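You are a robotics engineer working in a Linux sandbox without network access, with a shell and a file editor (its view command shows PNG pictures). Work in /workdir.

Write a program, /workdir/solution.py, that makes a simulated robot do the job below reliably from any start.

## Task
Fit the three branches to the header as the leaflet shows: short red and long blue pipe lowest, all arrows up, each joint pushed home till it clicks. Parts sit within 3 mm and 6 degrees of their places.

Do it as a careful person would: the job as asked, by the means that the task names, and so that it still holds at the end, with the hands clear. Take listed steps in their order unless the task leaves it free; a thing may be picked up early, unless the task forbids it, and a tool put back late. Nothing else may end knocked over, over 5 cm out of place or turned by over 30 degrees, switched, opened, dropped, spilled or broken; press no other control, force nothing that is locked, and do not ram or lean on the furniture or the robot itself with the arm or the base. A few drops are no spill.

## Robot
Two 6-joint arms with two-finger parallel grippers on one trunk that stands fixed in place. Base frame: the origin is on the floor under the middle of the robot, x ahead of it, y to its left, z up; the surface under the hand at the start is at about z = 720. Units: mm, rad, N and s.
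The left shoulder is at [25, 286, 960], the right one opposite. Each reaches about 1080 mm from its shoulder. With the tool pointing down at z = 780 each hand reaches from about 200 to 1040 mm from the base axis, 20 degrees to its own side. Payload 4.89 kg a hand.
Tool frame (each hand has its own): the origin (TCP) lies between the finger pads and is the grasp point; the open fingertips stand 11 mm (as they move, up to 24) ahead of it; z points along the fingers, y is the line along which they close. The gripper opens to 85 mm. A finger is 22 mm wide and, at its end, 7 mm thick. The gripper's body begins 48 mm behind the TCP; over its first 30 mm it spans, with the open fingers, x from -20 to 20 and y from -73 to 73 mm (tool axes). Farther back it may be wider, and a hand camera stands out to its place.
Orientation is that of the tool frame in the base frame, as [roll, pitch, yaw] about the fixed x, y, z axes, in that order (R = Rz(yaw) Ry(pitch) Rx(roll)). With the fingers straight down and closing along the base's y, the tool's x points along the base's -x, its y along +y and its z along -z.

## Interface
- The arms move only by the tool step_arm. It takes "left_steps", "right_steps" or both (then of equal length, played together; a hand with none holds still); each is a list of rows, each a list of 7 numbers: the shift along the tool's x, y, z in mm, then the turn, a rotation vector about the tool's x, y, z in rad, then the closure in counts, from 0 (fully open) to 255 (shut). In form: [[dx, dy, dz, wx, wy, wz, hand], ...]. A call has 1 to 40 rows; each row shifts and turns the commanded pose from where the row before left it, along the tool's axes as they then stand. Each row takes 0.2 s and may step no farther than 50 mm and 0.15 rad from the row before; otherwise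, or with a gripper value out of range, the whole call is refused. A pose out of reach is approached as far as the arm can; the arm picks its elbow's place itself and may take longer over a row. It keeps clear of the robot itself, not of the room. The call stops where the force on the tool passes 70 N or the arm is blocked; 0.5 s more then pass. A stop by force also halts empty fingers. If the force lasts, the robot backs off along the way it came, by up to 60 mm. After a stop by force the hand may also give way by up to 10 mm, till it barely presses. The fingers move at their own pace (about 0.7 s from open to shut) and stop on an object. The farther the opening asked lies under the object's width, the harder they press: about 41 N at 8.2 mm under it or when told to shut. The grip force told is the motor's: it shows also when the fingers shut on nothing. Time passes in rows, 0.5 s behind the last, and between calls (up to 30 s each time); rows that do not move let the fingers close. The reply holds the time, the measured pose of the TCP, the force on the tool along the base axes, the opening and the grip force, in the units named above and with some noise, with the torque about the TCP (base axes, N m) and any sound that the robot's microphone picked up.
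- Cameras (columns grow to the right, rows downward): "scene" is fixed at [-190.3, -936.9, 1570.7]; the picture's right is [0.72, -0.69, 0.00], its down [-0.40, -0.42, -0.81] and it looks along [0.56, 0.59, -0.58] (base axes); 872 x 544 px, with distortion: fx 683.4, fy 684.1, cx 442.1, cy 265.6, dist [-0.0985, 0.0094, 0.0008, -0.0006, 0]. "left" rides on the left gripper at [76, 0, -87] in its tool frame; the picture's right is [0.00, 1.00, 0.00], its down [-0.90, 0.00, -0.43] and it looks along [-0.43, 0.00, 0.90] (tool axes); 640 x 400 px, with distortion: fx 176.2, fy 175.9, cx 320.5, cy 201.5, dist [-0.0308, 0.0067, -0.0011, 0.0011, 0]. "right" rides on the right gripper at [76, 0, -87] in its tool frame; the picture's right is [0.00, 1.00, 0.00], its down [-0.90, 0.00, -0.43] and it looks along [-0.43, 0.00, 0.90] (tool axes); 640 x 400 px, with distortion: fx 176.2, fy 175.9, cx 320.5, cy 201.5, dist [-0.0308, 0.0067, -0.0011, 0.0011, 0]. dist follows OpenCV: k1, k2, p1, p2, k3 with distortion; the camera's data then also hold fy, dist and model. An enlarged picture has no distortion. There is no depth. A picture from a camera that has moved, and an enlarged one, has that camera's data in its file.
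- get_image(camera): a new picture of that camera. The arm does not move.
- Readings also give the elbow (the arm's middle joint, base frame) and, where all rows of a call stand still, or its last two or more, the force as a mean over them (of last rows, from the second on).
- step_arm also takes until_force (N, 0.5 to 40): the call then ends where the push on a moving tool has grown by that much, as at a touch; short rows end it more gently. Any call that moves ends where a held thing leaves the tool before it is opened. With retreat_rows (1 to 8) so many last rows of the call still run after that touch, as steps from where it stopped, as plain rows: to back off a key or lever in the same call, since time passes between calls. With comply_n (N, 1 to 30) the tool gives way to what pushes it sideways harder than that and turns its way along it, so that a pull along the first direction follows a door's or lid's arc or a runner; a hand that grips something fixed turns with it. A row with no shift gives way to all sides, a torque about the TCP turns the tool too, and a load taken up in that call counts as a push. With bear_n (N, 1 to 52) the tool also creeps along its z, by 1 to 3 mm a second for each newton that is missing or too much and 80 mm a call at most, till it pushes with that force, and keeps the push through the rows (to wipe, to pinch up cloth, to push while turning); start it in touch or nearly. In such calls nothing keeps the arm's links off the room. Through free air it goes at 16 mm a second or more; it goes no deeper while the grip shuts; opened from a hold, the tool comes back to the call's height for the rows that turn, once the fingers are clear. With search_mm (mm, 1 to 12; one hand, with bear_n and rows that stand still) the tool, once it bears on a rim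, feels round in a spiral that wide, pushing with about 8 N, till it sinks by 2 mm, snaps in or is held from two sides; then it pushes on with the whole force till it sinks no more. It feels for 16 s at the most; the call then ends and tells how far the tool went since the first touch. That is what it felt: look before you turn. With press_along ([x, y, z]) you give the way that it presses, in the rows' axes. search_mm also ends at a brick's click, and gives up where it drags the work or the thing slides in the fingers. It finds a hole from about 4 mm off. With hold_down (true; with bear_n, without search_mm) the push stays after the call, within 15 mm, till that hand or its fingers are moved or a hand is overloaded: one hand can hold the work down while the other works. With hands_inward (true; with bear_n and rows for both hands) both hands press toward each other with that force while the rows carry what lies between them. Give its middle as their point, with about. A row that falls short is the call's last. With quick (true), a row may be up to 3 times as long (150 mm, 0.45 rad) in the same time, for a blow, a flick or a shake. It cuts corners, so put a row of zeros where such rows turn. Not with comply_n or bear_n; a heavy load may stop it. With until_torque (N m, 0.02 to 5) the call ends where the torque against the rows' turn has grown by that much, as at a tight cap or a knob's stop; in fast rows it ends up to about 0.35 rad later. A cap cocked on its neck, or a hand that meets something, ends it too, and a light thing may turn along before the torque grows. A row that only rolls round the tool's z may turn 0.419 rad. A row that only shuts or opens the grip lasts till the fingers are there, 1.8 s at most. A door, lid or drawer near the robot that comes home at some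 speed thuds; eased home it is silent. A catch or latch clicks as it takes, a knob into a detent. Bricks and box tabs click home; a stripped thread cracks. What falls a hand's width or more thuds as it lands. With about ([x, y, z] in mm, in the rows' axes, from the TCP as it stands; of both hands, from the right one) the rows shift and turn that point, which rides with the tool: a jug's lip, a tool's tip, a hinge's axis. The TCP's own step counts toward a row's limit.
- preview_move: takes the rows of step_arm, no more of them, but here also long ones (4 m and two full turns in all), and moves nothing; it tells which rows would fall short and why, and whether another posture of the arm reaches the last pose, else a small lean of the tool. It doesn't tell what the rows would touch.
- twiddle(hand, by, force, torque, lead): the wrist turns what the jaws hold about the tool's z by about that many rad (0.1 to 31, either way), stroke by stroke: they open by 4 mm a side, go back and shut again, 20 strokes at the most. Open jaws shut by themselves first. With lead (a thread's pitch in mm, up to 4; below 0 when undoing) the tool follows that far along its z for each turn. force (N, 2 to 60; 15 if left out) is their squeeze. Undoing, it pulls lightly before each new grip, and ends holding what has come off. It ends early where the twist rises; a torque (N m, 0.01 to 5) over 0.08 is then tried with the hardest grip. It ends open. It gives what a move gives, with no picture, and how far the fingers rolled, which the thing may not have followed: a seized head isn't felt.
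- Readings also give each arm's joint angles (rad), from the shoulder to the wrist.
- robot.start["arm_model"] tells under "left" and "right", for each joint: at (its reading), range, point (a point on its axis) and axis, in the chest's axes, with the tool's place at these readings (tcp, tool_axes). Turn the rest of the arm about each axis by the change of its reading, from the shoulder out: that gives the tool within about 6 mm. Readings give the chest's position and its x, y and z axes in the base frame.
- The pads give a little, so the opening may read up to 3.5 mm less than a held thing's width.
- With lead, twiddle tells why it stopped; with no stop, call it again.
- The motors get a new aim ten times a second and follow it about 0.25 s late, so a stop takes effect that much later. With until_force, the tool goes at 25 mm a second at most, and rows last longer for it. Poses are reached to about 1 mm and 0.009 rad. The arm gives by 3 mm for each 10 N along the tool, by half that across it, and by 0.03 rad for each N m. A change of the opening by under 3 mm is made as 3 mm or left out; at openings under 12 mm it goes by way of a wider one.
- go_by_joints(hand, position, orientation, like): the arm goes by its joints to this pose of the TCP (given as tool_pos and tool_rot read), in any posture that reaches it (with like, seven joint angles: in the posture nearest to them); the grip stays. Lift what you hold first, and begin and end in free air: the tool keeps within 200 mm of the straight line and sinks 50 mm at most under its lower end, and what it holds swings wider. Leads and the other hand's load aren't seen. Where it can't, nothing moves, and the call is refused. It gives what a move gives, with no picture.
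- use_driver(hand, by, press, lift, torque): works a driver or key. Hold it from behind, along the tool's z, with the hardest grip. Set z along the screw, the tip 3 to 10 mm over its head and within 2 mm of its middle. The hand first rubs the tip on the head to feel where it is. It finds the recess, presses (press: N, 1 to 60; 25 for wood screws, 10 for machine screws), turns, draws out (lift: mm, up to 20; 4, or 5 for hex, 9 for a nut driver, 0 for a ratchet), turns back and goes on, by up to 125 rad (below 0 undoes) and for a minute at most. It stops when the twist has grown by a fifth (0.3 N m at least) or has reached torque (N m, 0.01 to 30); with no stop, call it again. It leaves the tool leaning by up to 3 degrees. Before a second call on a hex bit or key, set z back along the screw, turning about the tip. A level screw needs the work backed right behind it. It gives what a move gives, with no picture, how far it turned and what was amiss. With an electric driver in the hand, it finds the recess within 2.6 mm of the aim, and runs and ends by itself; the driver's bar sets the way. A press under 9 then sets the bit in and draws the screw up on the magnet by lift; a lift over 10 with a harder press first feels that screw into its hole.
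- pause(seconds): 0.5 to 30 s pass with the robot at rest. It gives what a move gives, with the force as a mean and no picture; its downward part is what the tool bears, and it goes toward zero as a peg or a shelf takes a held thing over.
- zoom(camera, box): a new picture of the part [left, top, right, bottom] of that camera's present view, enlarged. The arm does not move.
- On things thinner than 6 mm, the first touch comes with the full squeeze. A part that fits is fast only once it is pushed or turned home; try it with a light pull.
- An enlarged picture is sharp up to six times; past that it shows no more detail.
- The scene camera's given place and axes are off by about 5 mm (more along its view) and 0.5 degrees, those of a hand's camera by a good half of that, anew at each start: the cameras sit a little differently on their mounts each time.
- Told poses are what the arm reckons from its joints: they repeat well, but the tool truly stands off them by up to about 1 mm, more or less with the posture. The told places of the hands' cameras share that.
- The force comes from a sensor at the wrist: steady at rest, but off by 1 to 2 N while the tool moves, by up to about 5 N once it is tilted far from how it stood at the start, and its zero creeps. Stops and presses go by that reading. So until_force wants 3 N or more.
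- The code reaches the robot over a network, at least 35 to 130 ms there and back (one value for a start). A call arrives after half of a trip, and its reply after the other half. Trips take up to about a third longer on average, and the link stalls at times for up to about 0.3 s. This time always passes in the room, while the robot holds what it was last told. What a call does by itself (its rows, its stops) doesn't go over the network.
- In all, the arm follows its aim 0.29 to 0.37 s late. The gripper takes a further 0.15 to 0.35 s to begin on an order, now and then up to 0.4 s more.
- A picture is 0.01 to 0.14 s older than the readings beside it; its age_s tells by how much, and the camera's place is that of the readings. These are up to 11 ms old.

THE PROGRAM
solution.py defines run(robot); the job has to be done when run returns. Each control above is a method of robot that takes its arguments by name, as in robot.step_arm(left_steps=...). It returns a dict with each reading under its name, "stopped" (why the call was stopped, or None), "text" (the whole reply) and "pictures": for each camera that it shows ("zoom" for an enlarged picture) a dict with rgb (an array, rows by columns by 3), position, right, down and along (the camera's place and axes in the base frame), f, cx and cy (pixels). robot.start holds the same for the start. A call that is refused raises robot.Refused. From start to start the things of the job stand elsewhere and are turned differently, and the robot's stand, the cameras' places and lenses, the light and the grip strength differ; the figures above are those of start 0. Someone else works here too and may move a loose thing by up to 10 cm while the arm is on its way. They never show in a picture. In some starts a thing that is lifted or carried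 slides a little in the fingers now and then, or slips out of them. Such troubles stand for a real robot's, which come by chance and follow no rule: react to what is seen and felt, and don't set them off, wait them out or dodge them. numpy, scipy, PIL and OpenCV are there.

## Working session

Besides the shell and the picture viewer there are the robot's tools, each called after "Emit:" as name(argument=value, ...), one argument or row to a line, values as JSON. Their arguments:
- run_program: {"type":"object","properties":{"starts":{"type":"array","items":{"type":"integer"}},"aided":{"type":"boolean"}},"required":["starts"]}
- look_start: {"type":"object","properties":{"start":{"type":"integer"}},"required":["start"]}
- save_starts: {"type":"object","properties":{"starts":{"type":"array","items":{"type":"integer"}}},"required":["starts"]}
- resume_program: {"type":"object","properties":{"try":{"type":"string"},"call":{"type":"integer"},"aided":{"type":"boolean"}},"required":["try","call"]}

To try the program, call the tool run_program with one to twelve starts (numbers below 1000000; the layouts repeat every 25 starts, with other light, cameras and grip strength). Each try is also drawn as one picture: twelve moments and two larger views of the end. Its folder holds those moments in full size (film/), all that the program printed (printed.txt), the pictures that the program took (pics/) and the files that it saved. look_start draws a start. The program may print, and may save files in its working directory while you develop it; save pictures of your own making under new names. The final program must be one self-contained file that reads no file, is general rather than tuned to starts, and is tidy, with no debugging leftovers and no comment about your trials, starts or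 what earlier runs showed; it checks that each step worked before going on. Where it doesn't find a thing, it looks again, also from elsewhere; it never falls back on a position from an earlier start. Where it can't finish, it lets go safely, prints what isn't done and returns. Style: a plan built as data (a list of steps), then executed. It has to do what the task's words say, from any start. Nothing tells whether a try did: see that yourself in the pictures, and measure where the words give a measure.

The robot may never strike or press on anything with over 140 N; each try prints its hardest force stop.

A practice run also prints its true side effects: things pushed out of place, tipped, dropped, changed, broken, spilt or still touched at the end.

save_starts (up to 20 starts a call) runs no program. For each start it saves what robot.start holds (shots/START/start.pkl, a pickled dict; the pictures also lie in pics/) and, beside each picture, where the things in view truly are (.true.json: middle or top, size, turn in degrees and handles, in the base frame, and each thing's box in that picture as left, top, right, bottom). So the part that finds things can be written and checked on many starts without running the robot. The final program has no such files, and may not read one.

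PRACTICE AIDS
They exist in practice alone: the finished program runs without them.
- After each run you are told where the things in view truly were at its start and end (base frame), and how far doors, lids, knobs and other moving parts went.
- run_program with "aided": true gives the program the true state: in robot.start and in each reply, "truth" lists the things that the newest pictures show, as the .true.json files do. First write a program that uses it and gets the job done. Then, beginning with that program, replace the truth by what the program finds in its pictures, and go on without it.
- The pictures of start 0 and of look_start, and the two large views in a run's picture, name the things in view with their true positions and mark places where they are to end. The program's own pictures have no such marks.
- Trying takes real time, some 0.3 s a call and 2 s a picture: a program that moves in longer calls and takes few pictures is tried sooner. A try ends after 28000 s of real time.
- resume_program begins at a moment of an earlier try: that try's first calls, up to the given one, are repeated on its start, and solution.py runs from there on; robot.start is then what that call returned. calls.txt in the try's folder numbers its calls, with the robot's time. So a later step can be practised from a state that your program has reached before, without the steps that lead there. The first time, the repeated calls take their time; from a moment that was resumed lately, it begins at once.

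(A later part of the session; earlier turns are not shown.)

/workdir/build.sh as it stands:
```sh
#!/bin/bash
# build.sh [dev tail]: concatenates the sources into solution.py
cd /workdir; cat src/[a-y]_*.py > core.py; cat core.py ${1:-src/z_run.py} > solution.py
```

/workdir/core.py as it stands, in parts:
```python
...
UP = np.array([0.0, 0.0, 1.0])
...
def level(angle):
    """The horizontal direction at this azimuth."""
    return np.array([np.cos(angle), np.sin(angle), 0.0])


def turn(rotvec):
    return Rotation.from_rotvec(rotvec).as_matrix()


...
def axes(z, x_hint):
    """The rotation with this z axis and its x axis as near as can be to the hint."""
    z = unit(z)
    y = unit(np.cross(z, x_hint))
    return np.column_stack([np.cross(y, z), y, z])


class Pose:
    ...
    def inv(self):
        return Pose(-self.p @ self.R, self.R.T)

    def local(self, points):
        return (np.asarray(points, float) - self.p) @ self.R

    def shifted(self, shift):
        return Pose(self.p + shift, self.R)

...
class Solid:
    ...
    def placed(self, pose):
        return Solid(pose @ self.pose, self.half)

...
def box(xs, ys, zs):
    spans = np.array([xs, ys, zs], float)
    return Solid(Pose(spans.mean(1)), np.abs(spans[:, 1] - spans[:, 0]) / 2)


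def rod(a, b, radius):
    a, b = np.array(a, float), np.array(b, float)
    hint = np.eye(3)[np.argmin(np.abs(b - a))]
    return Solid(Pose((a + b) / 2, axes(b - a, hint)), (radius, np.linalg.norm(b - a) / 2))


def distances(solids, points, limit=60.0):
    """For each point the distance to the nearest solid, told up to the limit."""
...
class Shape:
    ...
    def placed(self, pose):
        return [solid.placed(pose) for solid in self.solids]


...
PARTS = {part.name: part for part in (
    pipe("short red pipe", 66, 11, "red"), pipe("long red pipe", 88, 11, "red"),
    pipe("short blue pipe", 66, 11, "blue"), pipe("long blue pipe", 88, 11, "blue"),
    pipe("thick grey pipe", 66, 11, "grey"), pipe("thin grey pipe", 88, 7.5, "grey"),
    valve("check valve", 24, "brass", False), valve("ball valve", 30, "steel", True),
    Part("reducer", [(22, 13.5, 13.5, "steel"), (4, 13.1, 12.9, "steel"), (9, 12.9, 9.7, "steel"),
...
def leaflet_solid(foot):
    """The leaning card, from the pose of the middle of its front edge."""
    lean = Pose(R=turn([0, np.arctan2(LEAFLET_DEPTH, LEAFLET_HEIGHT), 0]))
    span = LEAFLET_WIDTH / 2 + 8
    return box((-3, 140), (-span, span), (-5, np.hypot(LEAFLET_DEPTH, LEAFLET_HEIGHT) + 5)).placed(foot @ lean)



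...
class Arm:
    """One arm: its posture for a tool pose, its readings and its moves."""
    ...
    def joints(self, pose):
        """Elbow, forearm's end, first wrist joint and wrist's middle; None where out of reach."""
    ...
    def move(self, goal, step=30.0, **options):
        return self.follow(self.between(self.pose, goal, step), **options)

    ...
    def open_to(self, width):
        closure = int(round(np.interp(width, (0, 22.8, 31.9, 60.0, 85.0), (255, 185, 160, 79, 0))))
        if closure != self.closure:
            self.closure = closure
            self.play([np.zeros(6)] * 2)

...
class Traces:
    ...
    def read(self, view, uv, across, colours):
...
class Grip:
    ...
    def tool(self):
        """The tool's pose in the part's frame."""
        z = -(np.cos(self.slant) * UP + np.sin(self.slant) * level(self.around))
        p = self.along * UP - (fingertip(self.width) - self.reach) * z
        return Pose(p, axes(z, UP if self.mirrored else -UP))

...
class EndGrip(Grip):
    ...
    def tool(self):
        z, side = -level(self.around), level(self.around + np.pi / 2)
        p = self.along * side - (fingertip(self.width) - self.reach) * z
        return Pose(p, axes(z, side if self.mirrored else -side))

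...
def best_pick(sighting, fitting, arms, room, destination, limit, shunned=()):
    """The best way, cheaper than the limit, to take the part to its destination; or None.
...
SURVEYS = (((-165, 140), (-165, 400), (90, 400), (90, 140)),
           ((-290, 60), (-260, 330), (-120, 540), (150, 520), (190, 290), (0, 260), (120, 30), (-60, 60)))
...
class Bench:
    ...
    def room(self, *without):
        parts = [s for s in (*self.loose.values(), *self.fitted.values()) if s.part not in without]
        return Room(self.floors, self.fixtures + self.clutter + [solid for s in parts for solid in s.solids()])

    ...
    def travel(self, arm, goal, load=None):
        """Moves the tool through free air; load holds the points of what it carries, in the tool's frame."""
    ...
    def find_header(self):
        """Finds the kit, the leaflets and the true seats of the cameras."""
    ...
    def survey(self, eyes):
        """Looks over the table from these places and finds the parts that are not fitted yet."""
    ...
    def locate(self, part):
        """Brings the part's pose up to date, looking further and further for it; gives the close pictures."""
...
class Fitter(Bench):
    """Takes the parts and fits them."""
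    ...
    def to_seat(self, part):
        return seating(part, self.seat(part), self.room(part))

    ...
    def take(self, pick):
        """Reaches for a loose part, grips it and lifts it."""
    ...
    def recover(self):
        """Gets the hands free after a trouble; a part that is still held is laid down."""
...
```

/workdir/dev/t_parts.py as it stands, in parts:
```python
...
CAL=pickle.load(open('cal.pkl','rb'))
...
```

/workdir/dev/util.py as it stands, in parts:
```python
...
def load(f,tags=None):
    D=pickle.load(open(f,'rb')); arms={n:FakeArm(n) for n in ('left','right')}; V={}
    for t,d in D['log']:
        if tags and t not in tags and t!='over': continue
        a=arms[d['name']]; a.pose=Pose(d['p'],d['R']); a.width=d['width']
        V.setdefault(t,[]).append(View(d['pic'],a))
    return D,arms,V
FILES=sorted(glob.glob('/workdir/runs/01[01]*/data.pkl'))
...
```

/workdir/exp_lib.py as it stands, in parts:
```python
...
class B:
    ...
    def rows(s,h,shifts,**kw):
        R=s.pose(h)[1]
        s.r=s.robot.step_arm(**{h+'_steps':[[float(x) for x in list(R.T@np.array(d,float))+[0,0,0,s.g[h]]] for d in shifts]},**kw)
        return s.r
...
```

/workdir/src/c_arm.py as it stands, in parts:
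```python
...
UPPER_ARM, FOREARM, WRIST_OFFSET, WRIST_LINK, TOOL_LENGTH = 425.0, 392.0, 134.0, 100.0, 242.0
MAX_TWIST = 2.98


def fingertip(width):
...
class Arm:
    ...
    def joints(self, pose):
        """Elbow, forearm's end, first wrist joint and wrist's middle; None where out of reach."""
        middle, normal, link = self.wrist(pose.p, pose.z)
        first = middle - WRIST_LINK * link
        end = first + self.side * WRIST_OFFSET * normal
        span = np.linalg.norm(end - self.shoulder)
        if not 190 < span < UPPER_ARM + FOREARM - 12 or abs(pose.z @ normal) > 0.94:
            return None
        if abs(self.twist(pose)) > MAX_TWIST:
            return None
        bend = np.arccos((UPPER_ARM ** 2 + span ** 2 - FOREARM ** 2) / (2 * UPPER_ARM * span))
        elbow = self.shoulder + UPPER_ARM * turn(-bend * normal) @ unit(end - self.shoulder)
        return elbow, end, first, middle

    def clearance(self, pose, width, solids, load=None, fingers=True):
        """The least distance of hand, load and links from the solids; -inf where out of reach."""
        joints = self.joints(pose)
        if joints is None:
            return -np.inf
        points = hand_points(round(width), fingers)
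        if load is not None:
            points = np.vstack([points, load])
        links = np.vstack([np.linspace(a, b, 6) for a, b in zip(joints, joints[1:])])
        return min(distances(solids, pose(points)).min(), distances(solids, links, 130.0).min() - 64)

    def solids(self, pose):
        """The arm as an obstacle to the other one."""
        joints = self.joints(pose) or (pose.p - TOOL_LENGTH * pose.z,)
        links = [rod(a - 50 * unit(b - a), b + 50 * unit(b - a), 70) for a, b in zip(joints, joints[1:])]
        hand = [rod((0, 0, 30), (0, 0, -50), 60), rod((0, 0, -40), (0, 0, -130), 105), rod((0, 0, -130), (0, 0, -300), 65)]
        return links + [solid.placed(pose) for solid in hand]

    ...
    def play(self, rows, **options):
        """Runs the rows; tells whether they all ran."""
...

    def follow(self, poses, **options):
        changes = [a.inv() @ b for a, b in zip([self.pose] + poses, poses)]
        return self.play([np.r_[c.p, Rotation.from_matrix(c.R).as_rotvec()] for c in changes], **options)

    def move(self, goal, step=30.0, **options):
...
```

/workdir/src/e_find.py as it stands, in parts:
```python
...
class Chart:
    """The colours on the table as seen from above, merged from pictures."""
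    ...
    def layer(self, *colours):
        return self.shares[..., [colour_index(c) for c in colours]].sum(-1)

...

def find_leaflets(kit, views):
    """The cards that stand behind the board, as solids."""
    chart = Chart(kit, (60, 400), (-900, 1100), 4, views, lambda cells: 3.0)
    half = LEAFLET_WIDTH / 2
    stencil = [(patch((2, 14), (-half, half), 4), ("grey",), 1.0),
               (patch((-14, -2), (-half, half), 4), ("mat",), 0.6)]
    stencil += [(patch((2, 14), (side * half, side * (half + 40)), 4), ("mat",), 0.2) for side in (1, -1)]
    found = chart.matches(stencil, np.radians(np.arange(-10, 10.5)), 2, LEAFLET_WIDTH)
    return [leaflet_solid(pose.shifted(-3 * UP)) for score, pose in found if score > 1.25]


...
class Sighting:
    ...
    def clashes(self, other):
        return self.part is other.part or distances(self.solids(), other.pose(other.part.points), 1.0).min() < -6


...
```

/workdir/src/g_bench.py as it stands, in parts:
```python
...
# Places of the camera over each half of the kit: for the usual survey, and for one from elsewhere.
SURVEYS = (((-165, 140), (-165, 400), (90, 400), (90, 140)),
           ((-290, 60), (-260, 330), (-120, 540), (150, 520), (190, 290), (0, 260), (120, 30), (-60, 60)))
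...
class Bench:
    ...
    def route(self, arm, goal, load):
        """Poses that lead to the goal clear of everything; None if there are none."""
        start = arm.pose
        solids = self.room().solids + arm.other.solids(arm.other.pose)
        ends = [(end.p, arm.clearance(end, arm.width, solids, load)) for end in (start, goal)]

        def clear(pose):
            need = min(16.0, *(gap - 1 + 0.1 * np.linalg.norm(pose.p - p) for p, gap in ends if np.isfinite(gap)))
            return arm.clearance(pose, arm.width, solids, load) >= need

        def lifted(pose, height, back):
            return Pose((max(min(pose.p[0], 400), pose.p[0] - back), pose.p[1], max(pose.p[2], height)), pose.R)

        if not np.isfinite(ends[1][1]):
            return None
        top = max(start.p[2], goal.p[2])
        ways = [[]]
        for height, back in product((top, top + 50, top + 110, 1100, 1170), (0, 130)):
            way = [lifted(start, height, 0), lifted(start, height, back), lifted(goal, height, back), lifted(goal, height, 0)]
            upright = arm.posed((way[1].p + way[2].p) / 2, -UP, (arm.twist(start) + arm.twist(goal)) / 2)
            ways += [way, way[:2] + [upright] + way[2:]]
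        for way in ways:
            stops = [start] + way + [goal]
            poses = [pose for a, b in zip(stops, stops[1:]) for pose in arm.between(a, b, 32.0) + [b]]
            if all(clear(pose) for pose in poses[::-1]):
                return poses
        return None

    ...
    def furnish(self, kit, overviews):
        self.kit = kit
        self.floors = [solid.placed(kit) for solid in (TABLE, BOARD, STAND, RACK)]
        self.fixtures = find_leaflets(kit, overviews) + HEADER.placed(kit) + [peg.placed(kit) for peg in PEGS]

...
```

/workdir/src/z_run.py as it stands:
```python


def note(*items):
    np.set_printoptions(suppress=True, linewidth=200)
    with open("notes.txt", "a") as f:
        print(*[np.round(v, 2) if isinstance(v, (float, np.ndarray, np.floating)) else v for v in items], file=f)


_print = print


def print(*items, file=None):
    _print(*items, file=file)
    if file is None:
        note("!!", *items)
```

```bash
cd /workdir/dev && cat > t_body.py <<'E'
from util import *
import re
class R: start=pickle.load(open('/workdir/shots/4/start.pkl','rb'))
A={n:Arm(R,n) for n in ('left','right')}
out=pickle.load(open('/workdir/runs/017_start27/prev.pkl','rb'))
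from collections import Counter
C=Counter(); rows=[]
for n,P,t in out:
    a=A[n]; m=re.search(r'row (\d+): ([^;]*);',t)
    if not m: C[t[:40]]+=1; continue
    k=int(m.group(1)); C[m.group(2)]+=1
    if k>4:
        pose=Pose(*P[k-2]); j=a.joints(pose)
        rows.append((m.group(2),n,pose,j))
print(C)
for why in set(r[0] for r in rows):
    print(why)
    for w,n,pose,j in [r for r in rows if r[0]==why][:60]:
        s=np.array([1,A[n].side,1])
        print('  ',(pose.p*s).round(),pose.z*s,*([(q*s).round() for q in j] if j else ['-']))
E
python3 t_body.py | cut -c1-150 | head -120
```

```text
Counter({"the arm would meet the robot's body": 117, 'every row is in reach': 75, 'the arm would meet the other arm': 33, 'joint 4 at its end (1 is at
the arm would meet the robot's body
   [225. 270. 934.] [ 0.17 -0.07 -0.98] [-309.  414. 1171.] [  83.  420. 1155.] [  85.  286. 1155.] [ 183.  288. 1172.]
   [303. 379. 771.] [-0.1  -0.3  -0.95] -
   [381. 110. 856.] [ 0.18 -0.91 -0.38] -
   [212. 484. 979.] [-0.25 -0.75 -0.62] [  24.  298. 1365.] [ 125.  643. 1208.] [ 254.  605. 1208.] [ 272.  664. 1129.]
   [ 433.  406. 1059.] [ 0.84  0.05 -0.54] -
   [381. 155. 868.] [ 0.47 -0.38 -0.8 ] -
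   [212. 180. 787.] [ 0.11  0.19 -0.98] [  75.  407. 1384.] [ 197.  301. 1027.] [ 110.  200. 1027.] [ 185.  134. 1023.]
   [381. 395. 779.] [ 0.19 -0.29 -0.94] -
   [355. 451. 877.] [ 0.2   0.45 -0.87] -
   [ 303.  496. 1064.] [ 0.67 -0.33 -0.66] [ 192.  100. 1206.] [  46.  454. 1289.] [ 169.  505. 1289.] [ 140.  576. 1224.]
   [394. 442. 797.] [ 0.29 -0.3  -0.91] -
   [ 277.  477. 1045.] [ 0.03  0.12 -0.99] [-164.  184. 1233.] [ 104.  467. 1274.] [ 201.  374. 1274.] [ 270.  447. 1285.]
   [ 329.  332. 1056.] [ 0.37 -0.59 -0.72] [-100.  116. 1210.] [  80.  458. 1273.] [ 198.  396. 1273.] [ 240.  475. 1229.]
   [472. 441. 773.] [ 0.62  0.14 -0.77] -
   [303. 261. 765.] [-0.12 -0.54 -0.83] -
   [485. 471. 940.] [ 0.79 -0.21 -0.58] -
   [ 277. -158.  800.] [ 0.09 -0.88 -0.46] [ 306.  192. 1221.] [305. 193. 829.] [215.  95. 829.] [256.  56. 911.]
   [394. 338. 939.] [ 0.58  0.12 -0.81] -
   [ 264.  183. 1067.] [ 0.27 -0.71 -0.65] [-259.  192. 1125.] [  43.  408. 1253.] [ 121.  299. 1253.] [ 199.  355. 1224.]
   [446. 371. 807.] [ 0.59  0.22 -0.78] -
   [225. 349. 893.] [-0.03  0.19 -0.98] -
   [ 238.  465. 1056.] [ 0.26 -0.19 -0.95] [ 149.   44. 1136.] [  68.  386. 1310.] [ 198.  416. 1310.] [ 176.  511. 1286.]
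   [485. 424. 940.] [ 0.86  0.36 -0.37] -
   [485.  95. 788.] [ 0.91  0.09 -0.4 ] [ 332.  191. 1192.] [310. 210. 801.] [224. 107. 801.] [264.  73. 885.]
   [420. 222. 822.] [ 0.31 -0.77 -0.55] -
   [446. 427. 781.] [ 0.47 -0.32 -0.82] -
   [ 342.  495. 1010.] [ 0.62 -0.48 -0.62] [  62.  146. 1284.] [  59.  532. 1222.] [ 193.  534. 1222.] [ 192.  612. 1159.]
   [381. 327. 832.] [ 0.26 -0.21 -0.94] -
   [368. 427. 912.] [ 0.39  0.55 -0.74] -
   [251.  55. 897.] [-0.04 -0.78 -0.63] -
   [225. 444. 979.] [ 0.08  0.58 -0.81] [-296.  377. 1188.] [  92.  424. 1156.] [ 108.  291. 1156.] [ 206.  303. 1175.]
   [ 264.  341. 1079.] [ 0.3  -0.04 -0.95] [-256.  190. 1128.] [  34.  401. 1287.] [ 113.  293. 1287.] [ 192.  350. 1310.]
   [498. 290. 901.] [ 0.85 -0.37 -0.37] -
   [ 381. -112.  821.] [ 0.62 -0.72 -0.32] [ 312.  171. 1195.] [303. 180. 803.] [209.  84. 803.] [231.  62. 898.]
   [472. 414. 788.] [ 0.61 -0.04 -0.79] -
   [225.  85. 768.] [ 0.06 -0.13 -0.99] [ 141.  352. 1371.] [221. 284. 994.] [135. 182. 994.] [ 210.  118. 1007.]
   [381. 416. 869.] [ 0.57 -0.62 -0.54] -
   [329. 356. 815.] [ 0.05  0.06 -1.  ] -
   [290. 483. 944.] [ 0.09  0.09 -0.99] [-145.  176. 1241.] [ 103.  471. 1171.] [ 205.  385. 1171.] [ 269.  461. 1184.]
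   [303. 405. 962.] [ 0.14 -0.25 -0.96] [-143.  168. 1236.] [ 102.  472. 1205.] [ 206.  388. 1205.] [ 269.  466. 1194.]
   [420. 311. 814.] [ 0.33 -0.56 -0.76] -
   [459. 296. 795.] [ 0.51 -0.39 -0.77] -
   [290. 476. 975.] [ 0.19 -0.42 -0.89] [ -17.  154. 1282.] [  90.  527. 1227.] [ 219.  490. 1227.] [ 245.  579. 1189.]
   [316. 118. 821.] [-0.04 -0.9  -0.43] -
   [381. 114. 956.] [ 0.6  -0.56 -0.57] -
   [498. 488. 897.] [ 0.76 -0.19 -0.62] -
   [ 212.  476. 1047.] [ 0.25  0.65 -0.72] [-301.  206. 1025.] [  15.  393. 1161.] [  83.  278. 1161.] [ 152.  319. 1221.]
   [368. 358. 969.] [ 0.57  0.03 -0.82] -
   [251. 308. 920.] [ 0.15  0.04 -0.99] -
   [290. 356. 843.] [ 0.04  0.06 -1.  ] -
   [472.  85. 822.] [ 0.88  0.23 -0.41] [ 286.  191. 1237.] [307. 171. 846.] [211.  76. 846.] [258.  29. 921.]
   [238.   5. 883.] [-0.04 -0.86 -0.51] -
   [303. 411. 907.] [ 0.17 -0.02 -0.99] -
   [251. 219. 762.] [ 0.06  0.59 -0.81] [ 156.  331. 1364.] [258. 238. 997.] [168. 139. 997.] [236.  77. 958.]
   [ 251. -154.  806.] [ 0.55 -0.56 -0.61] [ 185.  152. 1264.] [211.  97. 877.] [ 90.  40. 877.] [117. -18. 954.]
   [485. 349. 815.] [ 0.68 -0.07 -0.73] -
   [264. 314. 912.] [-0.01 -0.11 -0.99] [-232.  335. 1257.] [ 132.  441. 1156.] [ 170.  313. 1156.] [ 266.  341. 1153.]
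   [368. 458. 770.] [ 0.12 -0.02 -0.99] -
   [433. 267. 912.] [ 0.47 -0.68 -0.56] -
   [ 290.   35. 1033.] [ 0.47 -0.81 -0.35] -
joint 4 at its end (1 is at the shoulder)
   [524. 327. 834.] [ 0.92  0.18 -0.35] [ 421.  417. 1184.] [267. 419. 824.] [266. 285. 824.] [301. 284. 917.]
   [485. 196. 846.] [ 0.71 -0.65 -0.27] [ 419.  524. 1162.] [231. 469. 822.] [268. 341. 822.] [313. 354. 911.]
the arm would meet the other arm
   [ 303. -315.  765.] [ 0.34 -0.41 -0.85] [ 202.  128. 1234.] [304. -81. 918.] [ 183. -140.  918.] [ 220. -216.  970.]
   [ 303. -235.  991.] [ 0.43 -0.19 -0.88] [ 132.  266. 1349.] [ 280.  -47. 1167.] [ 159. -105. 1167.] [ 199. -188. 1204.]
   [ 277. -273.  946.] [ 0.32 -0.7  -0.64] [ 164.  234. 1328.] [ 286.   18. 1024.] [ 169.  -48. 1024.] [ 200. -104. 1101.]
   [ 277. -294. 1029.] [-0.04 -0.66 -0.75] [ 154.  287. 1352.] [ 349.   11. 1153.] [ 239.  -66. 1153.] [ 287. -133. 1210.]
   [ 368. -283.  969.] [ 0.86 -0.48 -0.16] [ 187.  116. 1228.] [276. -95. 910.] [ 152. -147.  910.] [ 160. -166. 1008.]
   [ 251. -242. 1037.] [-0.05 -0.45 -0.89] [ 125.  320. 1368.] [ 324.   19. 1216.] [ 212.  -55. 1216.] [ 264. -133. 1252.]
   [ 251. -230.  974.] [ 0.15 -0.21 -0.97] [ 131.  281. 1355.] [ 291.  -32. 1183.] [ 172.  -93. 1183.] [ 216. -179. 1208.]
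   [ 264. -289.  920.] [-0.11 -0.56 -0.82] [ 180.  244. 1328.] [ 349.   -3. 1075.] [ 239.  -79. 1075.] [ 290. -153. 1119.]
   [ 381. -297.  992.] [ 0.84 -0.38 -0.38] [ 173.  152. 1270.] [ 282. -107.  997.] [ 158. -159.  997.] [ 177. -204. 1084.]
   [ 290. -287.  783.] [ 0.03 -0.18 -0.98] [ 206.  162. 1264.] [ 351.  -92. 1003.] [ 234. -158. 1003.] [ 283. -243. 1020.]
   [ 316. -211.  976.] [ 0.54  0.01 -0.84] [ 134.  247. 1341.] [ 271.  -70. 1156.] [ 148. -123. 1156.] [ 186. -213. 1180.]
   [ 251. -276.  987.] [ 0.1  -0.74 -0.66] [ 153.  272. 1347.] [ 303.   34. 1074.] [ 189.  -37. 1074.] [ 226.  -96. 1146.]
   [ 420. -254.  890.] [ 0.75 -0.12 -0.65] [ 194.  158. 1267.] [321. -91. 992.] [ 202. -152.  992.] [ 239. -226. 1049.]
   [ 290. -188. 1072.] [ 0.94 -0.29 -0.17] [ 119.  196. 1316.] [ 184.  -52. 1019.] [  55.  -86. 1019.] [  63. -116. 1114.]
   [ 316. -276.  896.] [ 0.54 -0.75 -0.38] [ 206.  148. 1252.] [284.   2. 896.] [166. -61. 896.] [185. -95. 989.]
   [ 472. -228.  764.] [ 0.82  0.24 -0.52] [ 232.   86. 1159.] [ 349. -140.  861.] [ 230. -201.  861.] [ 274. -286.  891.]
   [ 329. -209. 1018.] [ 0.96 -0.13 -0.25] [ 136.  161. 1288.] [210. -89. 995.] [  81. -127.  995.] [  97. -179. 1079.]
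   [ 303. -239.  787.] [ 0.32 -0.11 -0.94] [ 185.  170. 1280.] [302. -65. 989.] [ 182. -125.  989.] [ 225. -212. 1014.]
   [ 316. -249.  897.] [ 0.67 -0.34 -0.66] [ 157.  180. 1297.] [249. -47. 991.] [124. -97. 991.] [ 153. -168. 1056.]
   [ 342. -234.  972.] [ 0.48 -0.13 -0.87] [ 148.  247. 1338.] [ 303.  -58. 1147.] [ 184. -119. 1147.] [ 226. -202. 1183.]
   [ 446. -143.  854.] [ 0.72  0.35 -0.6 ] [ 203.  166. 1269.] [340. -75. 991.] [ 223. -141.  991.] [ 272. -228. 1000.]
   [ 277. -237.  925.] [ 0.08 -0.37 -0.92] [ 154.  270. 1346.] [ 321.    3. 1113.] [ 207.  -68. 1113.] [ 256. -147. 1149.]
   [ 459. -338.  796.] [ 0.83 -0.37 -0.42] [ 242.   71. 1120.] [ 353. -142.  810.] [ 235. -204.  810.] [ 258. -249.  897.]
   [ 238. -185.  980.] [ 0.23  0.11 -0.97] [ 123.  270. 1352.] [ 266.  -69. 1215.] [ 143. -121. 1215.] [ 182. -213. 1214.]
   [420. -72. 943.] [ 0.87  0.43 -0.25] -
   [ 251. -158.  770.] [ 0.02  0.31 -0.95] [ 185.  177. 1285.] [ 321.  -85. 1027.] [ 202. -146. 1027.] [ 246. -232. 1001.]
   [ 264. -143.  768.] [ 0.16  0.25 -0.96] [ 177.  189. 1297.] [ 301.  -54. 1015.] [ 181. -115. 1015.] [ 226. -203.  999.]
   [ 264. -202.  884.] [ 0.37 -0.07 -0.92] [ 139.  236. 1334.] [ 258.  -42. 1085.] [ 135.  -95. 1085.] [ 174. -184. 1107.]
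   [ 329. -107. 1006.] [ 0.47  0.7  -0.54] [ 157.  195. 1307.] [ 307. -152. 1201.] [ 184. -205. 1201.] [ 215. -276. 1137.]
   [ 342. -267. 1039.] [ 0.91 -0.38 -0.17] [ 154.  144. 1269.] [ 240. -109.  983.] [ 114. -152.  983.] [ 122. -176. 1080.]
   [ 238. -106.  927.] [ 0.14  0.51 -0.85] [ 143.  234. 1333.] [ 289.  -94. 1175.] [ 166. -148. 1175.] [ 203. -230. 1132.]
   [ 316.  -55. 1067.] [ 0.54  0.41 -0.73] [ 101.  332. 1374.] [ 263.   -7. 1262.] [ 142.  -65. 1262.] [ 184. -153. 1244.]
   [ 303. -183.  846.] [ 0.35  0.03 -0.93] [ 161.  219. 1321.] [ 292.  -40. 1058.] [ 173. -101. 1058.] [ 217. -189. 1073.]
```

```bash
cd /workdir && python3 - <<'E'
import re
def sub(f,a,b,n=1):
    s=open(f).read(); assert s.count(a)>=1,(f,a); open(f,'w').write(s.replace(a,b) if n==0 else s.replace(a,b,n))
# trunk and upper arms
sub('src/c_arm.py','MAX_TWIST = 2.98\n','MAX_TWIST = 2.98\nTRUNK = [box((-300, 135), (-230, 230), (0, 990))] + [rod((25, y, 700), (25, y, 1060), 95) for y in (286, -286)]\n')
sub('src/c_arm.py','if not 190 < span <','if not 265 < span <')
sub('src/c_arm.py','''        return min(distances(solids, pose(points)).min(), distances(solids, links, 130.0).min() - 64)
''','''        wrist_gap = min(distances(solids, links, 130.0).min(), distances(TRUNK, links[5:], 130.0).min()) - 64
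        return min(distances(solids, pose(points)).min(), wrist_gap)
''')
sub('src/c_arm.py','''        joints = self.joints(pose) or (pose.p - TOOL_LENGTH * pose.z,)
''','''        joints = (self.shoulder, *(self.joints(pose) or (pose.p - TOOL_LENGTH * pose.z,)))
''')
sub('src/c_arm.py','''    def follow(self, poses, **options):
        changes = [a.inv() @ b for a, b in zip([self.pose] + poses, poses)]
        return self.play([np.r_[c.p, Rotation.from_matrix(c.R).as_rotvec()] for c in changes], **options)
''','''    def rows_for(self, poses):
        changes = [a.inv() @ b for a, b in zip([self.pose] + poses, poses)]
        return [np.r_[c.p, Rotation.from_matrix(c.R).as_rotvec()] for c in changes]

    def can_follow(self, poses):
        """Asks the robot whether the arm gets through these poses."""
        steps = [row.tolist() + [self.closure] for row in self.rows_for(poses[::-(len(poses) // 40 + 1)][::-1])]
        try:
            return "fall short" not in self.robot.preview_move(**{self.name + "_steps": steps})["text"]
        except self.robot.Refused:
            return True

    def follow(self, poses, **options):
        return self.play(self.rows_for(poses), **options)
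''')
sub('src/e_find.py','''def find_leaflets(kit, views):
    """The cards that stand behind the board, as solids."""
    chart = Chart(kit, (60, 400), (-900, 1100), 4, views, lambda cells: 3.0)
''','''def find_backdrop(kit, views):
    """The wall at the mat's far edge and the cards that stand before it, as solids."""
    chart = Chart(kit, (60, 600), (-900, 1100), 4, views, lambda cells: 3.0)
    mat = ndimage.binary_opening(chart.layer("mat") > 0.5, np.ones((3, 3)))
    edge = np.percentile((chart.cells[..., 0] * mat).max(0)[mat.any(0)], 80)
    wall = box((edge - 4, edge + 400), (-2000, 2000), (-100, 1500)).placed(kit)
''')
sub('src/e_find.py','return [leaflet_solid(pose','return [wall] + [leaflet_solid(pose')
sub('src/e_find.py','''        return self.part is other.part or distances(self.solids(), other.pose(other.part.points), 1.0).min() < -6
''','''        axis = np.linspace(-0.4, 0.4, 9)[:, None] * other.part.length * UP
        points = other.pose(np.vstack([axis, other.part.points]))
        return self.part is other.part or distances(self.solids(), points, 1.0).min() < -5
''')
sub('src/g_bench.py','find_leaflets','find_backdrop')
sub('src/g_bench.py','''if all(clear(pose) for pose in poses[::-1]):''','''if all(clear(pose) for pose in poses[::-1]) and arm.can_follow(poses):''')
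sub('src/g_bench.py','''SURVEYS = (((-165, 140), (-165, 400), (90, 400), (90, 140)),''','''SURVEYS = (((-190, 140), (-190, 400), (50, 400), (215, 380), (70, 140)),''')
E
./build.sh; cd dev; cat > t_wall.py <<'E'
from t_parts import *
for f in FILES:
    D,arms,V=load(f,['cal']); kit,m=CAL[f]
    L=find_backdrop(kit,V['over'])
    print(f[-16:-9],kit.local(L[0].pose.p)[0]-L[0].half[0],len(L))
E
python3 t_wall.py; cat t_plan.py
```

```text
start25 400.0 3
start26 399.9999999999999 3
start27 400.0000000000001 3
start28 399.99999999999955 3
start29 396.0000000000001 3
start30 396.0000000000001 3
start31 404.0 3
start32 404.0 3
start33 408.0 3
start34 399.9999999999999 3
start35 399.9999999999999 3
start36 399.9999999999999 3
from t_parts import *
PO={**pickle.load(open('poses0.pkl','rb')),**pickle.load(open('poses6.pkl','rb'))}
class Rb: start=pickle.load(open('/workdir/shots/0/start.pkl','rb'))
ARMS=[Arm(Rb,'left'),Arm(Rb,'right')]
def setup(f):
    D,arms,V=load(f,['over']); kit,m=CAL[f]
    for n,a in arms.items(): a.mount=m[n]
    L=find_leaflets(kit,V['over'])
    floors=[s.placed(kit) for s in (TABLE,BOARD,STAND,RACK)]
    fixed=L+HEADER.placed(kit)+[p.placed(kit) for p in PEGS]+[box((-110,40),(480,900),(0,72)).placed(kit)]
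    loose={n:Sighting(PARTS[n],p,1,1) for n,p in PO[f].items()}
    loose['thin grey pipe'].pose=kit@Pose((10,320,60))
    return kit,floors,fixed,loose
if __name__=='__main__':
  for f in FILES[int(sys.argv[1]):int(sys.argv[2])]:
    kit,floors,fixed,loose=setup(f); row=[]; t0=time.time()
    for layer in range(4):
        for br in ('blue','red','white'):
            n=BRANCHES[br][layer]; s=loose.pop(n); seat=kit@seat_of(br,layer)
            room=Room(floors,fixed+[x for o in loose.values() for x in o.solids()])
            p=best_pick(s,(48,55,62,69,75),ARMS,room,seating(s.part,seat,room))
            if p is None: row.append('\n     NONE %s %s %s\n'%(n,kit.local(s.pose.p).round(),s.pose.z.round(2)))
            else:
                g=p.grip; t=s.pose@g.tool; u=(p.goal.R@level(g.around))
                row.append('%.1f%s%s'%(p.cost,p.arm.name[0],'m'*g.mirrored))
                if p.cost>2.2: row.append('\n     [%s at %s s%.0f th%.0f roll%.0f reach%d play%.0f psi%.0f]\n'%(n,kit.local(s.pose.p).round(),g.along,np.degrees(g.slant),np.degrees(np.arcsin(t.y[2])),g.reach,p.opening-g.width,np.degrees(np.arctan2(u[1],u[0]))))
            fixed=fixed+s.part.placed(seat@Pose(R=turn(np.pi*UP)))
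    print(f[-11:-9],*row,'t%.0f'%(time.time()-t0),flush=True)
```

```bash
cd /workdir && cat > dev/tail_drop.py <<'E'


def run(robot):
    f = Fitter(robot)
    f.find_header(); f.survey(SURVEYS[0])
    names = ["long red pipe", "short red pipe", "short blue pipe", "long blue pipe", "thick grey pipe"]
    # elevation of the axis (deg), lowest point's height over the table, kit x, kit y, speed
    trials = [(0, 40, -170, 150, 160), (0, 40, -170, 150, 60), (45, 40, -170, 150, 0), (45, 130, -170, 150, 0), (90, 130, -170, 150, 0),
              (85, 230, -170, 150, 0), (70, 130, -85, 50, 0), (88, 115, -8, 95, 0), (88, 92, -4, 95, 0), (88, 130, -20, 50, 60), (0, 130, -170, 150, 0), (20, 230, -170, 150, 0)]
    for k, (el, h, x, y, v) in enumerate(trials):
      try:
        part = PARTS[names[0]]
        try:
            f.locate(part)
        except Trouble:
            names.pop(0); part = PARTS[names[0]]; f.locate(part)
        pick = best_pick(f.loose[part.name], True, f.arms[:1], f.room(part), f.to_seat(part), 9.0)
        if pick is None:
            names.append(names.pop(0)); print("no pick", part.name); continue
        f.take(pick); hold = f.held; arm = hold.arm
        e = np.radians(el)
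        head = np.radians(150)
        z = np.cos(e) * level(head + np.pi) * -1 + np.sin(e) * UP
        R = axes(z, UP if el < 60 else level(head) * 1.0) if el < 60 else axes(z, -np.sin(e) * level(head) * -1 + 0 * UP)
        R = axes(np.cos(e) * level(head + np.pi) + np.sin(e) * UP, np.cos(e) * UP + np.sin(e) * level(head)) @ turn(-hold.around * UP)
        pose = Pose(f.kit((x, y, h - (part.points @ R.T)[:, 2].min())), R)
        way = level(head + np.pi / 2) * (1 if v else 0)
        way = way if way[1] < 0 else -way
        if el > 60 and v: way = np.array([0, -1., 0])
        f.travel(arm, pose.shifted(-way * v * 0.6) @ hold.tool, hold.tool.local(part.points))
        arm.closure = 255
        rows = [list(arm.pose.R.T @ way * v * 0.2) + [0, 0, 0, c] for c in (255, 140, 140, 140, 140)]
        arm.reading = robot.step_arm(left_steps=[[float(q) for q in r[:6]] + [r[6]] for r in rows]); arm.closure = 140
        t0 = arm.reading["time_s"]; seen = []
        for _ in range(4):
            r = robot.get_image(camera="right"); r2 = robot.get_image(camera="left"); r3 = robot.get_image(camera="scene")
            tr = [t for q in (r, r2, r3) for t in q.get("truth", []) if t["name"] == part.name]
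            seen.append((f.kit.local(tr[0]["centre"]).round() - (x, y, 0)).tolist() + [tr[0]["tilt"]] if tr else None)
            robot.pause(seconds=0.7)
        print("trial", (el, h, x, y, v), part.name, seen)
        f.held = None; arm.move(arm.pose.shifted(100 * UP)); arm.open_to(60); f.stale = True
      except Trouble as t:
        print("trouble", k, t); f.recover()
E
cat src/z_run.py dev/tail_drop.py > /tmp/t.py; ./build.sh /tmp/t.py
```

```text
(no output)
```

Emit:
run_program(
  starts=[25],
  aided=true,
)

```text
start 25: the program ran to its end; ended at 1315 s after 1157 calls; force stops 0; side effects: riser hot high on the floor; picture: runs/018_start25/film.png
truly, at the start (base frame, mm): short red pipe middle [775.0, 260.0, 743.0], turned 6.0 degrees; check valve middle [487.0, -147.0, 734.0], turned 144.0 degrees; long red pipe middle [570.0, 134.0, 743.0], turned -113.0 degrees; red stop end middle [475.0, -505.0, 733.0], turned -33.0 degrees; long blue pipe middle [529.0, 250.0, 743.0], turned -26.0 degrees; ball valve middle [627.0, -379.0, 746.0], turned 130.0 degrees; short blue pipe middle [550.0, -65.0, 743.0], turned 36.0 degrees; blue stop end middle [428.0, -295.0, 734.0], turned 19.0 degrees; thick grey pipe middle [532.0, 118.0, 743.0], turned 81.0 degrees; pipe reducer middle [702.0, -380.0, 744.0], turned 23.0 degrees; thin grey pipe middle [648.0, 240.0, 780.0], turned -90.0 degrees; white stop end middle [468.0, -321.0, 730.0], turned -158.0 degrees; header stand middle [638.0, -80.0, 768.0], turned -90.0 degrees; header kit board middle [648.0, -80.0, 737.0], turned -90.0 degrees; air vent middle [610.0, 424.0, 762.0], turned -90.0 degrees; blue thermometer middle [548.0, 424.0, 743.0], turned -90.0 degrees
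truly, at the end (base frame, mm): short red pipe middle [409.0, 103.0, 731.0], turned 62.0 degrees; check valve middle [487.0, -147.0, 734.0], turned 144.0 degrees; red stop end middle [475.0, -505.0, 733.0], turned -33.0 degrees; long blue pipe middle [529.0, 250.0, 743.0], turned -26.0 degrees; ball valve middle [627.0, -379.0, 746.0], turned 130.0 degrees; short blue pipe middle [532.0, -110.0, 743.0], turned -104.0 degrees; blue stop end middle [428.0, -295.0, 734.0], turned 19.0 degrees; thick grey pipe middle [529.0, 118.0, 743.0], turned 78.0 degrees; pipe reducer middle [702.0, -380.0, 744.0], turned 22.0 degrees; thin grey pipe middle [648.0, 240.0, 780.0], turned -90.0 degrees; white stop end middle [468.0, -321.0, 730.0], turned -158.0 degrees; header stand middle [638.0, -80.0, 768.0], turned -90.0 degrees; header kit board middle [648.0, -80.0, 737.0], turned -90.0 degrees
trial (0, 40, -170, 150, 160) long red pipe [[-89.0, -173.0, 11.0, 90], [-194.0, -378.0, 11.0, 90], [-218.0, -424.0, 11.0, 90], [-218.0, -424.0, 11.0, 90]]
trial (0, 40, -170, 150, 60) long red pipe [[-160.0, -117.0, 11.0, 90], [-226.0, -166.0, -681.0, 44], [-131.0, -109.0, -709.0, 90], [-116.0, -103.0, -709.0, 90]]
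trial (45, 40, -170, 150, 0) short red pipe [[-33.0, -104.0, 11.0, 90], [-73.0, -157.0, 11.0, 90], [-73.0, -157.0, 11.0, 90], [-73.0, -157.0, 11.0, 90]]
trial (45, 130, -170, 150, 0) short red pipe [[107.0, -45.0, 31.0, 106], [107.0, -45.0, 31.0, 106], [107.0, -45.0, 31.0, 106], [107.0, -45.0, 31.0, 106]]
trouble 4 no free way for the left hand
trouble 5 no free way for the left hand
trial (70, 130, -85, 50, 0) short red pipe [[-108.0, -31.0, 11.0, 90], [-176.0, -45.0, 11.0, 90], [-177.0, -45.0, 11.0, 90], [-177.0, -45.0, 11.0, 90]]
trial (88, 115, -8, 95, 0) short red pipe [[-114.0, -58.0, 23.0, 92], [-137.0, -80.0, 17.0, 101], [-137.0, -80.0, 17.0, 101], [-137.0, -80.0, 17.0, 101]]
trouble 8 no free way for the left hand
trial (88, 130, -20, 50, 60) short red pipe [[-73.0, 35.0, 23.0, 90], [-74.0, 35.0, 23.0, 90], [-74.0, 35.0, 23.0, 90], [-74.0, 35.0, 23.0, 90]]
trouble 10 no free way for the left hand
trial (20, 230, -170, 150, 0) short red pipe [[-59.0, 33.0, 11.0, 90], [-59.0, 33.0, 11.0, 90], [-59.0, 33.0, 11.0, 90], [-59.0, 33.0, 11.0, 90]]
```

```bash
cd /workdir
for s in 015_start25 015_start28 015_start30 012_start29; do echo == $s; awk '/== fit the ball valve/{p=1} /== fit the check/{p=0} p' runs/$s/notes.txt | grep -v found | cut -c1-150; done
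```

```text
== 015_start25
== fit the ball valve to the blue branch 333.9
  inspect ball valve [  -6.16 -303.4    26.88] [ 0.76  0.65 -0.  ] 0.78 0.62
  pick ball valve right Grip 2.14 s 29.47 th 62.0 reach 4 False open 43
  last look [ 0.87  0.08 -0.  ] [0.74]
  down [-0.34 -0.31  0.41] False [0.6 0.3 0.8]
  shut 27.2 27.0 [0.6 1.  0.7] 44.8
  in hand [ 0.29 -0.14  2.  ] 3.22 [0.83]
  in hand [-0.38 -0.13  0.29] 0.68 [0.78]
  line up [-0.38 -0.41 -0.52] 0.88 [0.76 0.65] base [ 0.52 -0.21  0.22] [0.67 0.75]
  lower 20.64 8 [0.47 0.16 8.05] [ 0.2 -1.4 -3.9] False False
  lower 13.55 26 [0.58 0.51 0.85] [-1.2 -1.8 13.7] False False
  lower 6.35 34 [ 0.9   1.13 -0.8 ] [-0.6 -0.7 23.6] False True
  in joint [ 0.7  -0.13  0.53] 0.86 [0.76 0.68]
== 015_start28
== fit the ball valve to the blue branch 417.7
  inspect ball valve [ 159.46 -274.83   21.81] [ 0.87  0.45 -0.22] 0.71 0.62
  pick ball valve right Grip 1.01 s -29.47 th 90.0 reach 6 False open 43
  last look [-0.29 -0.07 -0.  ] [0.56]
  down [ 0.24 -0.09  0.31] False [-1.2 -0.2  0.2]
  shut 25.8 27.0 [-1.5 -0.2  0.7] 37.0
  in hand [-2.15  0.01  1.92] 0.58 [0.65]
  in hand [-1.36 -0.81  1.37] 0.39 [0.75]
  laid [ 0.83 -0.33 -0.27] False [-176.   -164.     14.01]
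  inspect ball valve [-174.5  -161.3    14.68] [-0. -1.  0.] 0.7 0.62
  pick ball valve right Grip 2.76 s 29.47 th 62.0 reach 4 False open 43
  last look [-0.27  0.09 -0.  ] [0.57]
  down [ 0.76  0.14 -0.2 ] False [-2.  -0.2 -0.4]
  shut 26.2 27.0 [-1.7 -1.2 -0.3] 36.7
  in hand [-2.88 -0.84  4.51] 3.18 [0.8]
  in hand [-0.51  1.65  0.48] 0.46 [0.77]
  line up [ 0.54 -1.29 -1.91] 1.65 [0.74 0.67] base [-0.7   0.39  1.94] [0.66 0.71]
  line up [-0.13  0.52  2.42] 0.67 [0.74 0.71] base [-0.61  0.41  0.36] [0.71 0.65]
  lower 20.65 8 [-0.41  0.3   8.16] [-2.9  1.4 -2.3] False False
  lower 13.66 26 [-0.11  0.63  1.66] [-4.   1.  15.2] False False
  lower 7.16 34 [ 0.25  0.41 -1.08] [-3.9  0.5 25.4] False True
  in joint [-0.52  0.51  1.03] 2.16 [0.74 0.72]
== 015_start30
== fit the ball valve to the blue branch 303.1
  inspect ball valve [  70.36 -357.51   26.57] [0.89 0.46 0.  ] 0.72 0.63
  pick ball valve right Grip 2.45 s -34.0 th 55.0 reach 6 False open 43
  last look [-0.17  0.05 -0.  ] [0.68]
  down [0.07 0.23 0.03] False [ 0.2  0.1 -0.5]
  shut 26.8 27.0 [ 0.1  0.1 -0.6] 30.2
  in hand [-0.41  0.15 -0.25] 0.5 [0.81]
  in hand [-0.46 -0.35  0.34] 0.65 [0.89]
  line up [ 0.88  0.11 -0.92] 1.03 [0.89 0.76] base [ 0.23 -0.42  0.7 ] [0.92 0.84]
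  lower 20.66 8 [0.1  0.04 7.96] [ 0.2 -0.1  0.7] False False
  lower 13.46 26 [0.37 0.25 0.98] [-2.   3.4 16.8] False False
  lower 6.48 34 [ 0.5  -0.05 -0.45] [-2.3  2.9 29.1] False True
  in joint [ 0.18 -0.47  0.99] 3.19 [0.69 0.73]
== 012_start29awk: fatal: cannot open file `runs/012_start29/notes.txt' for reading: No such file or directory
```

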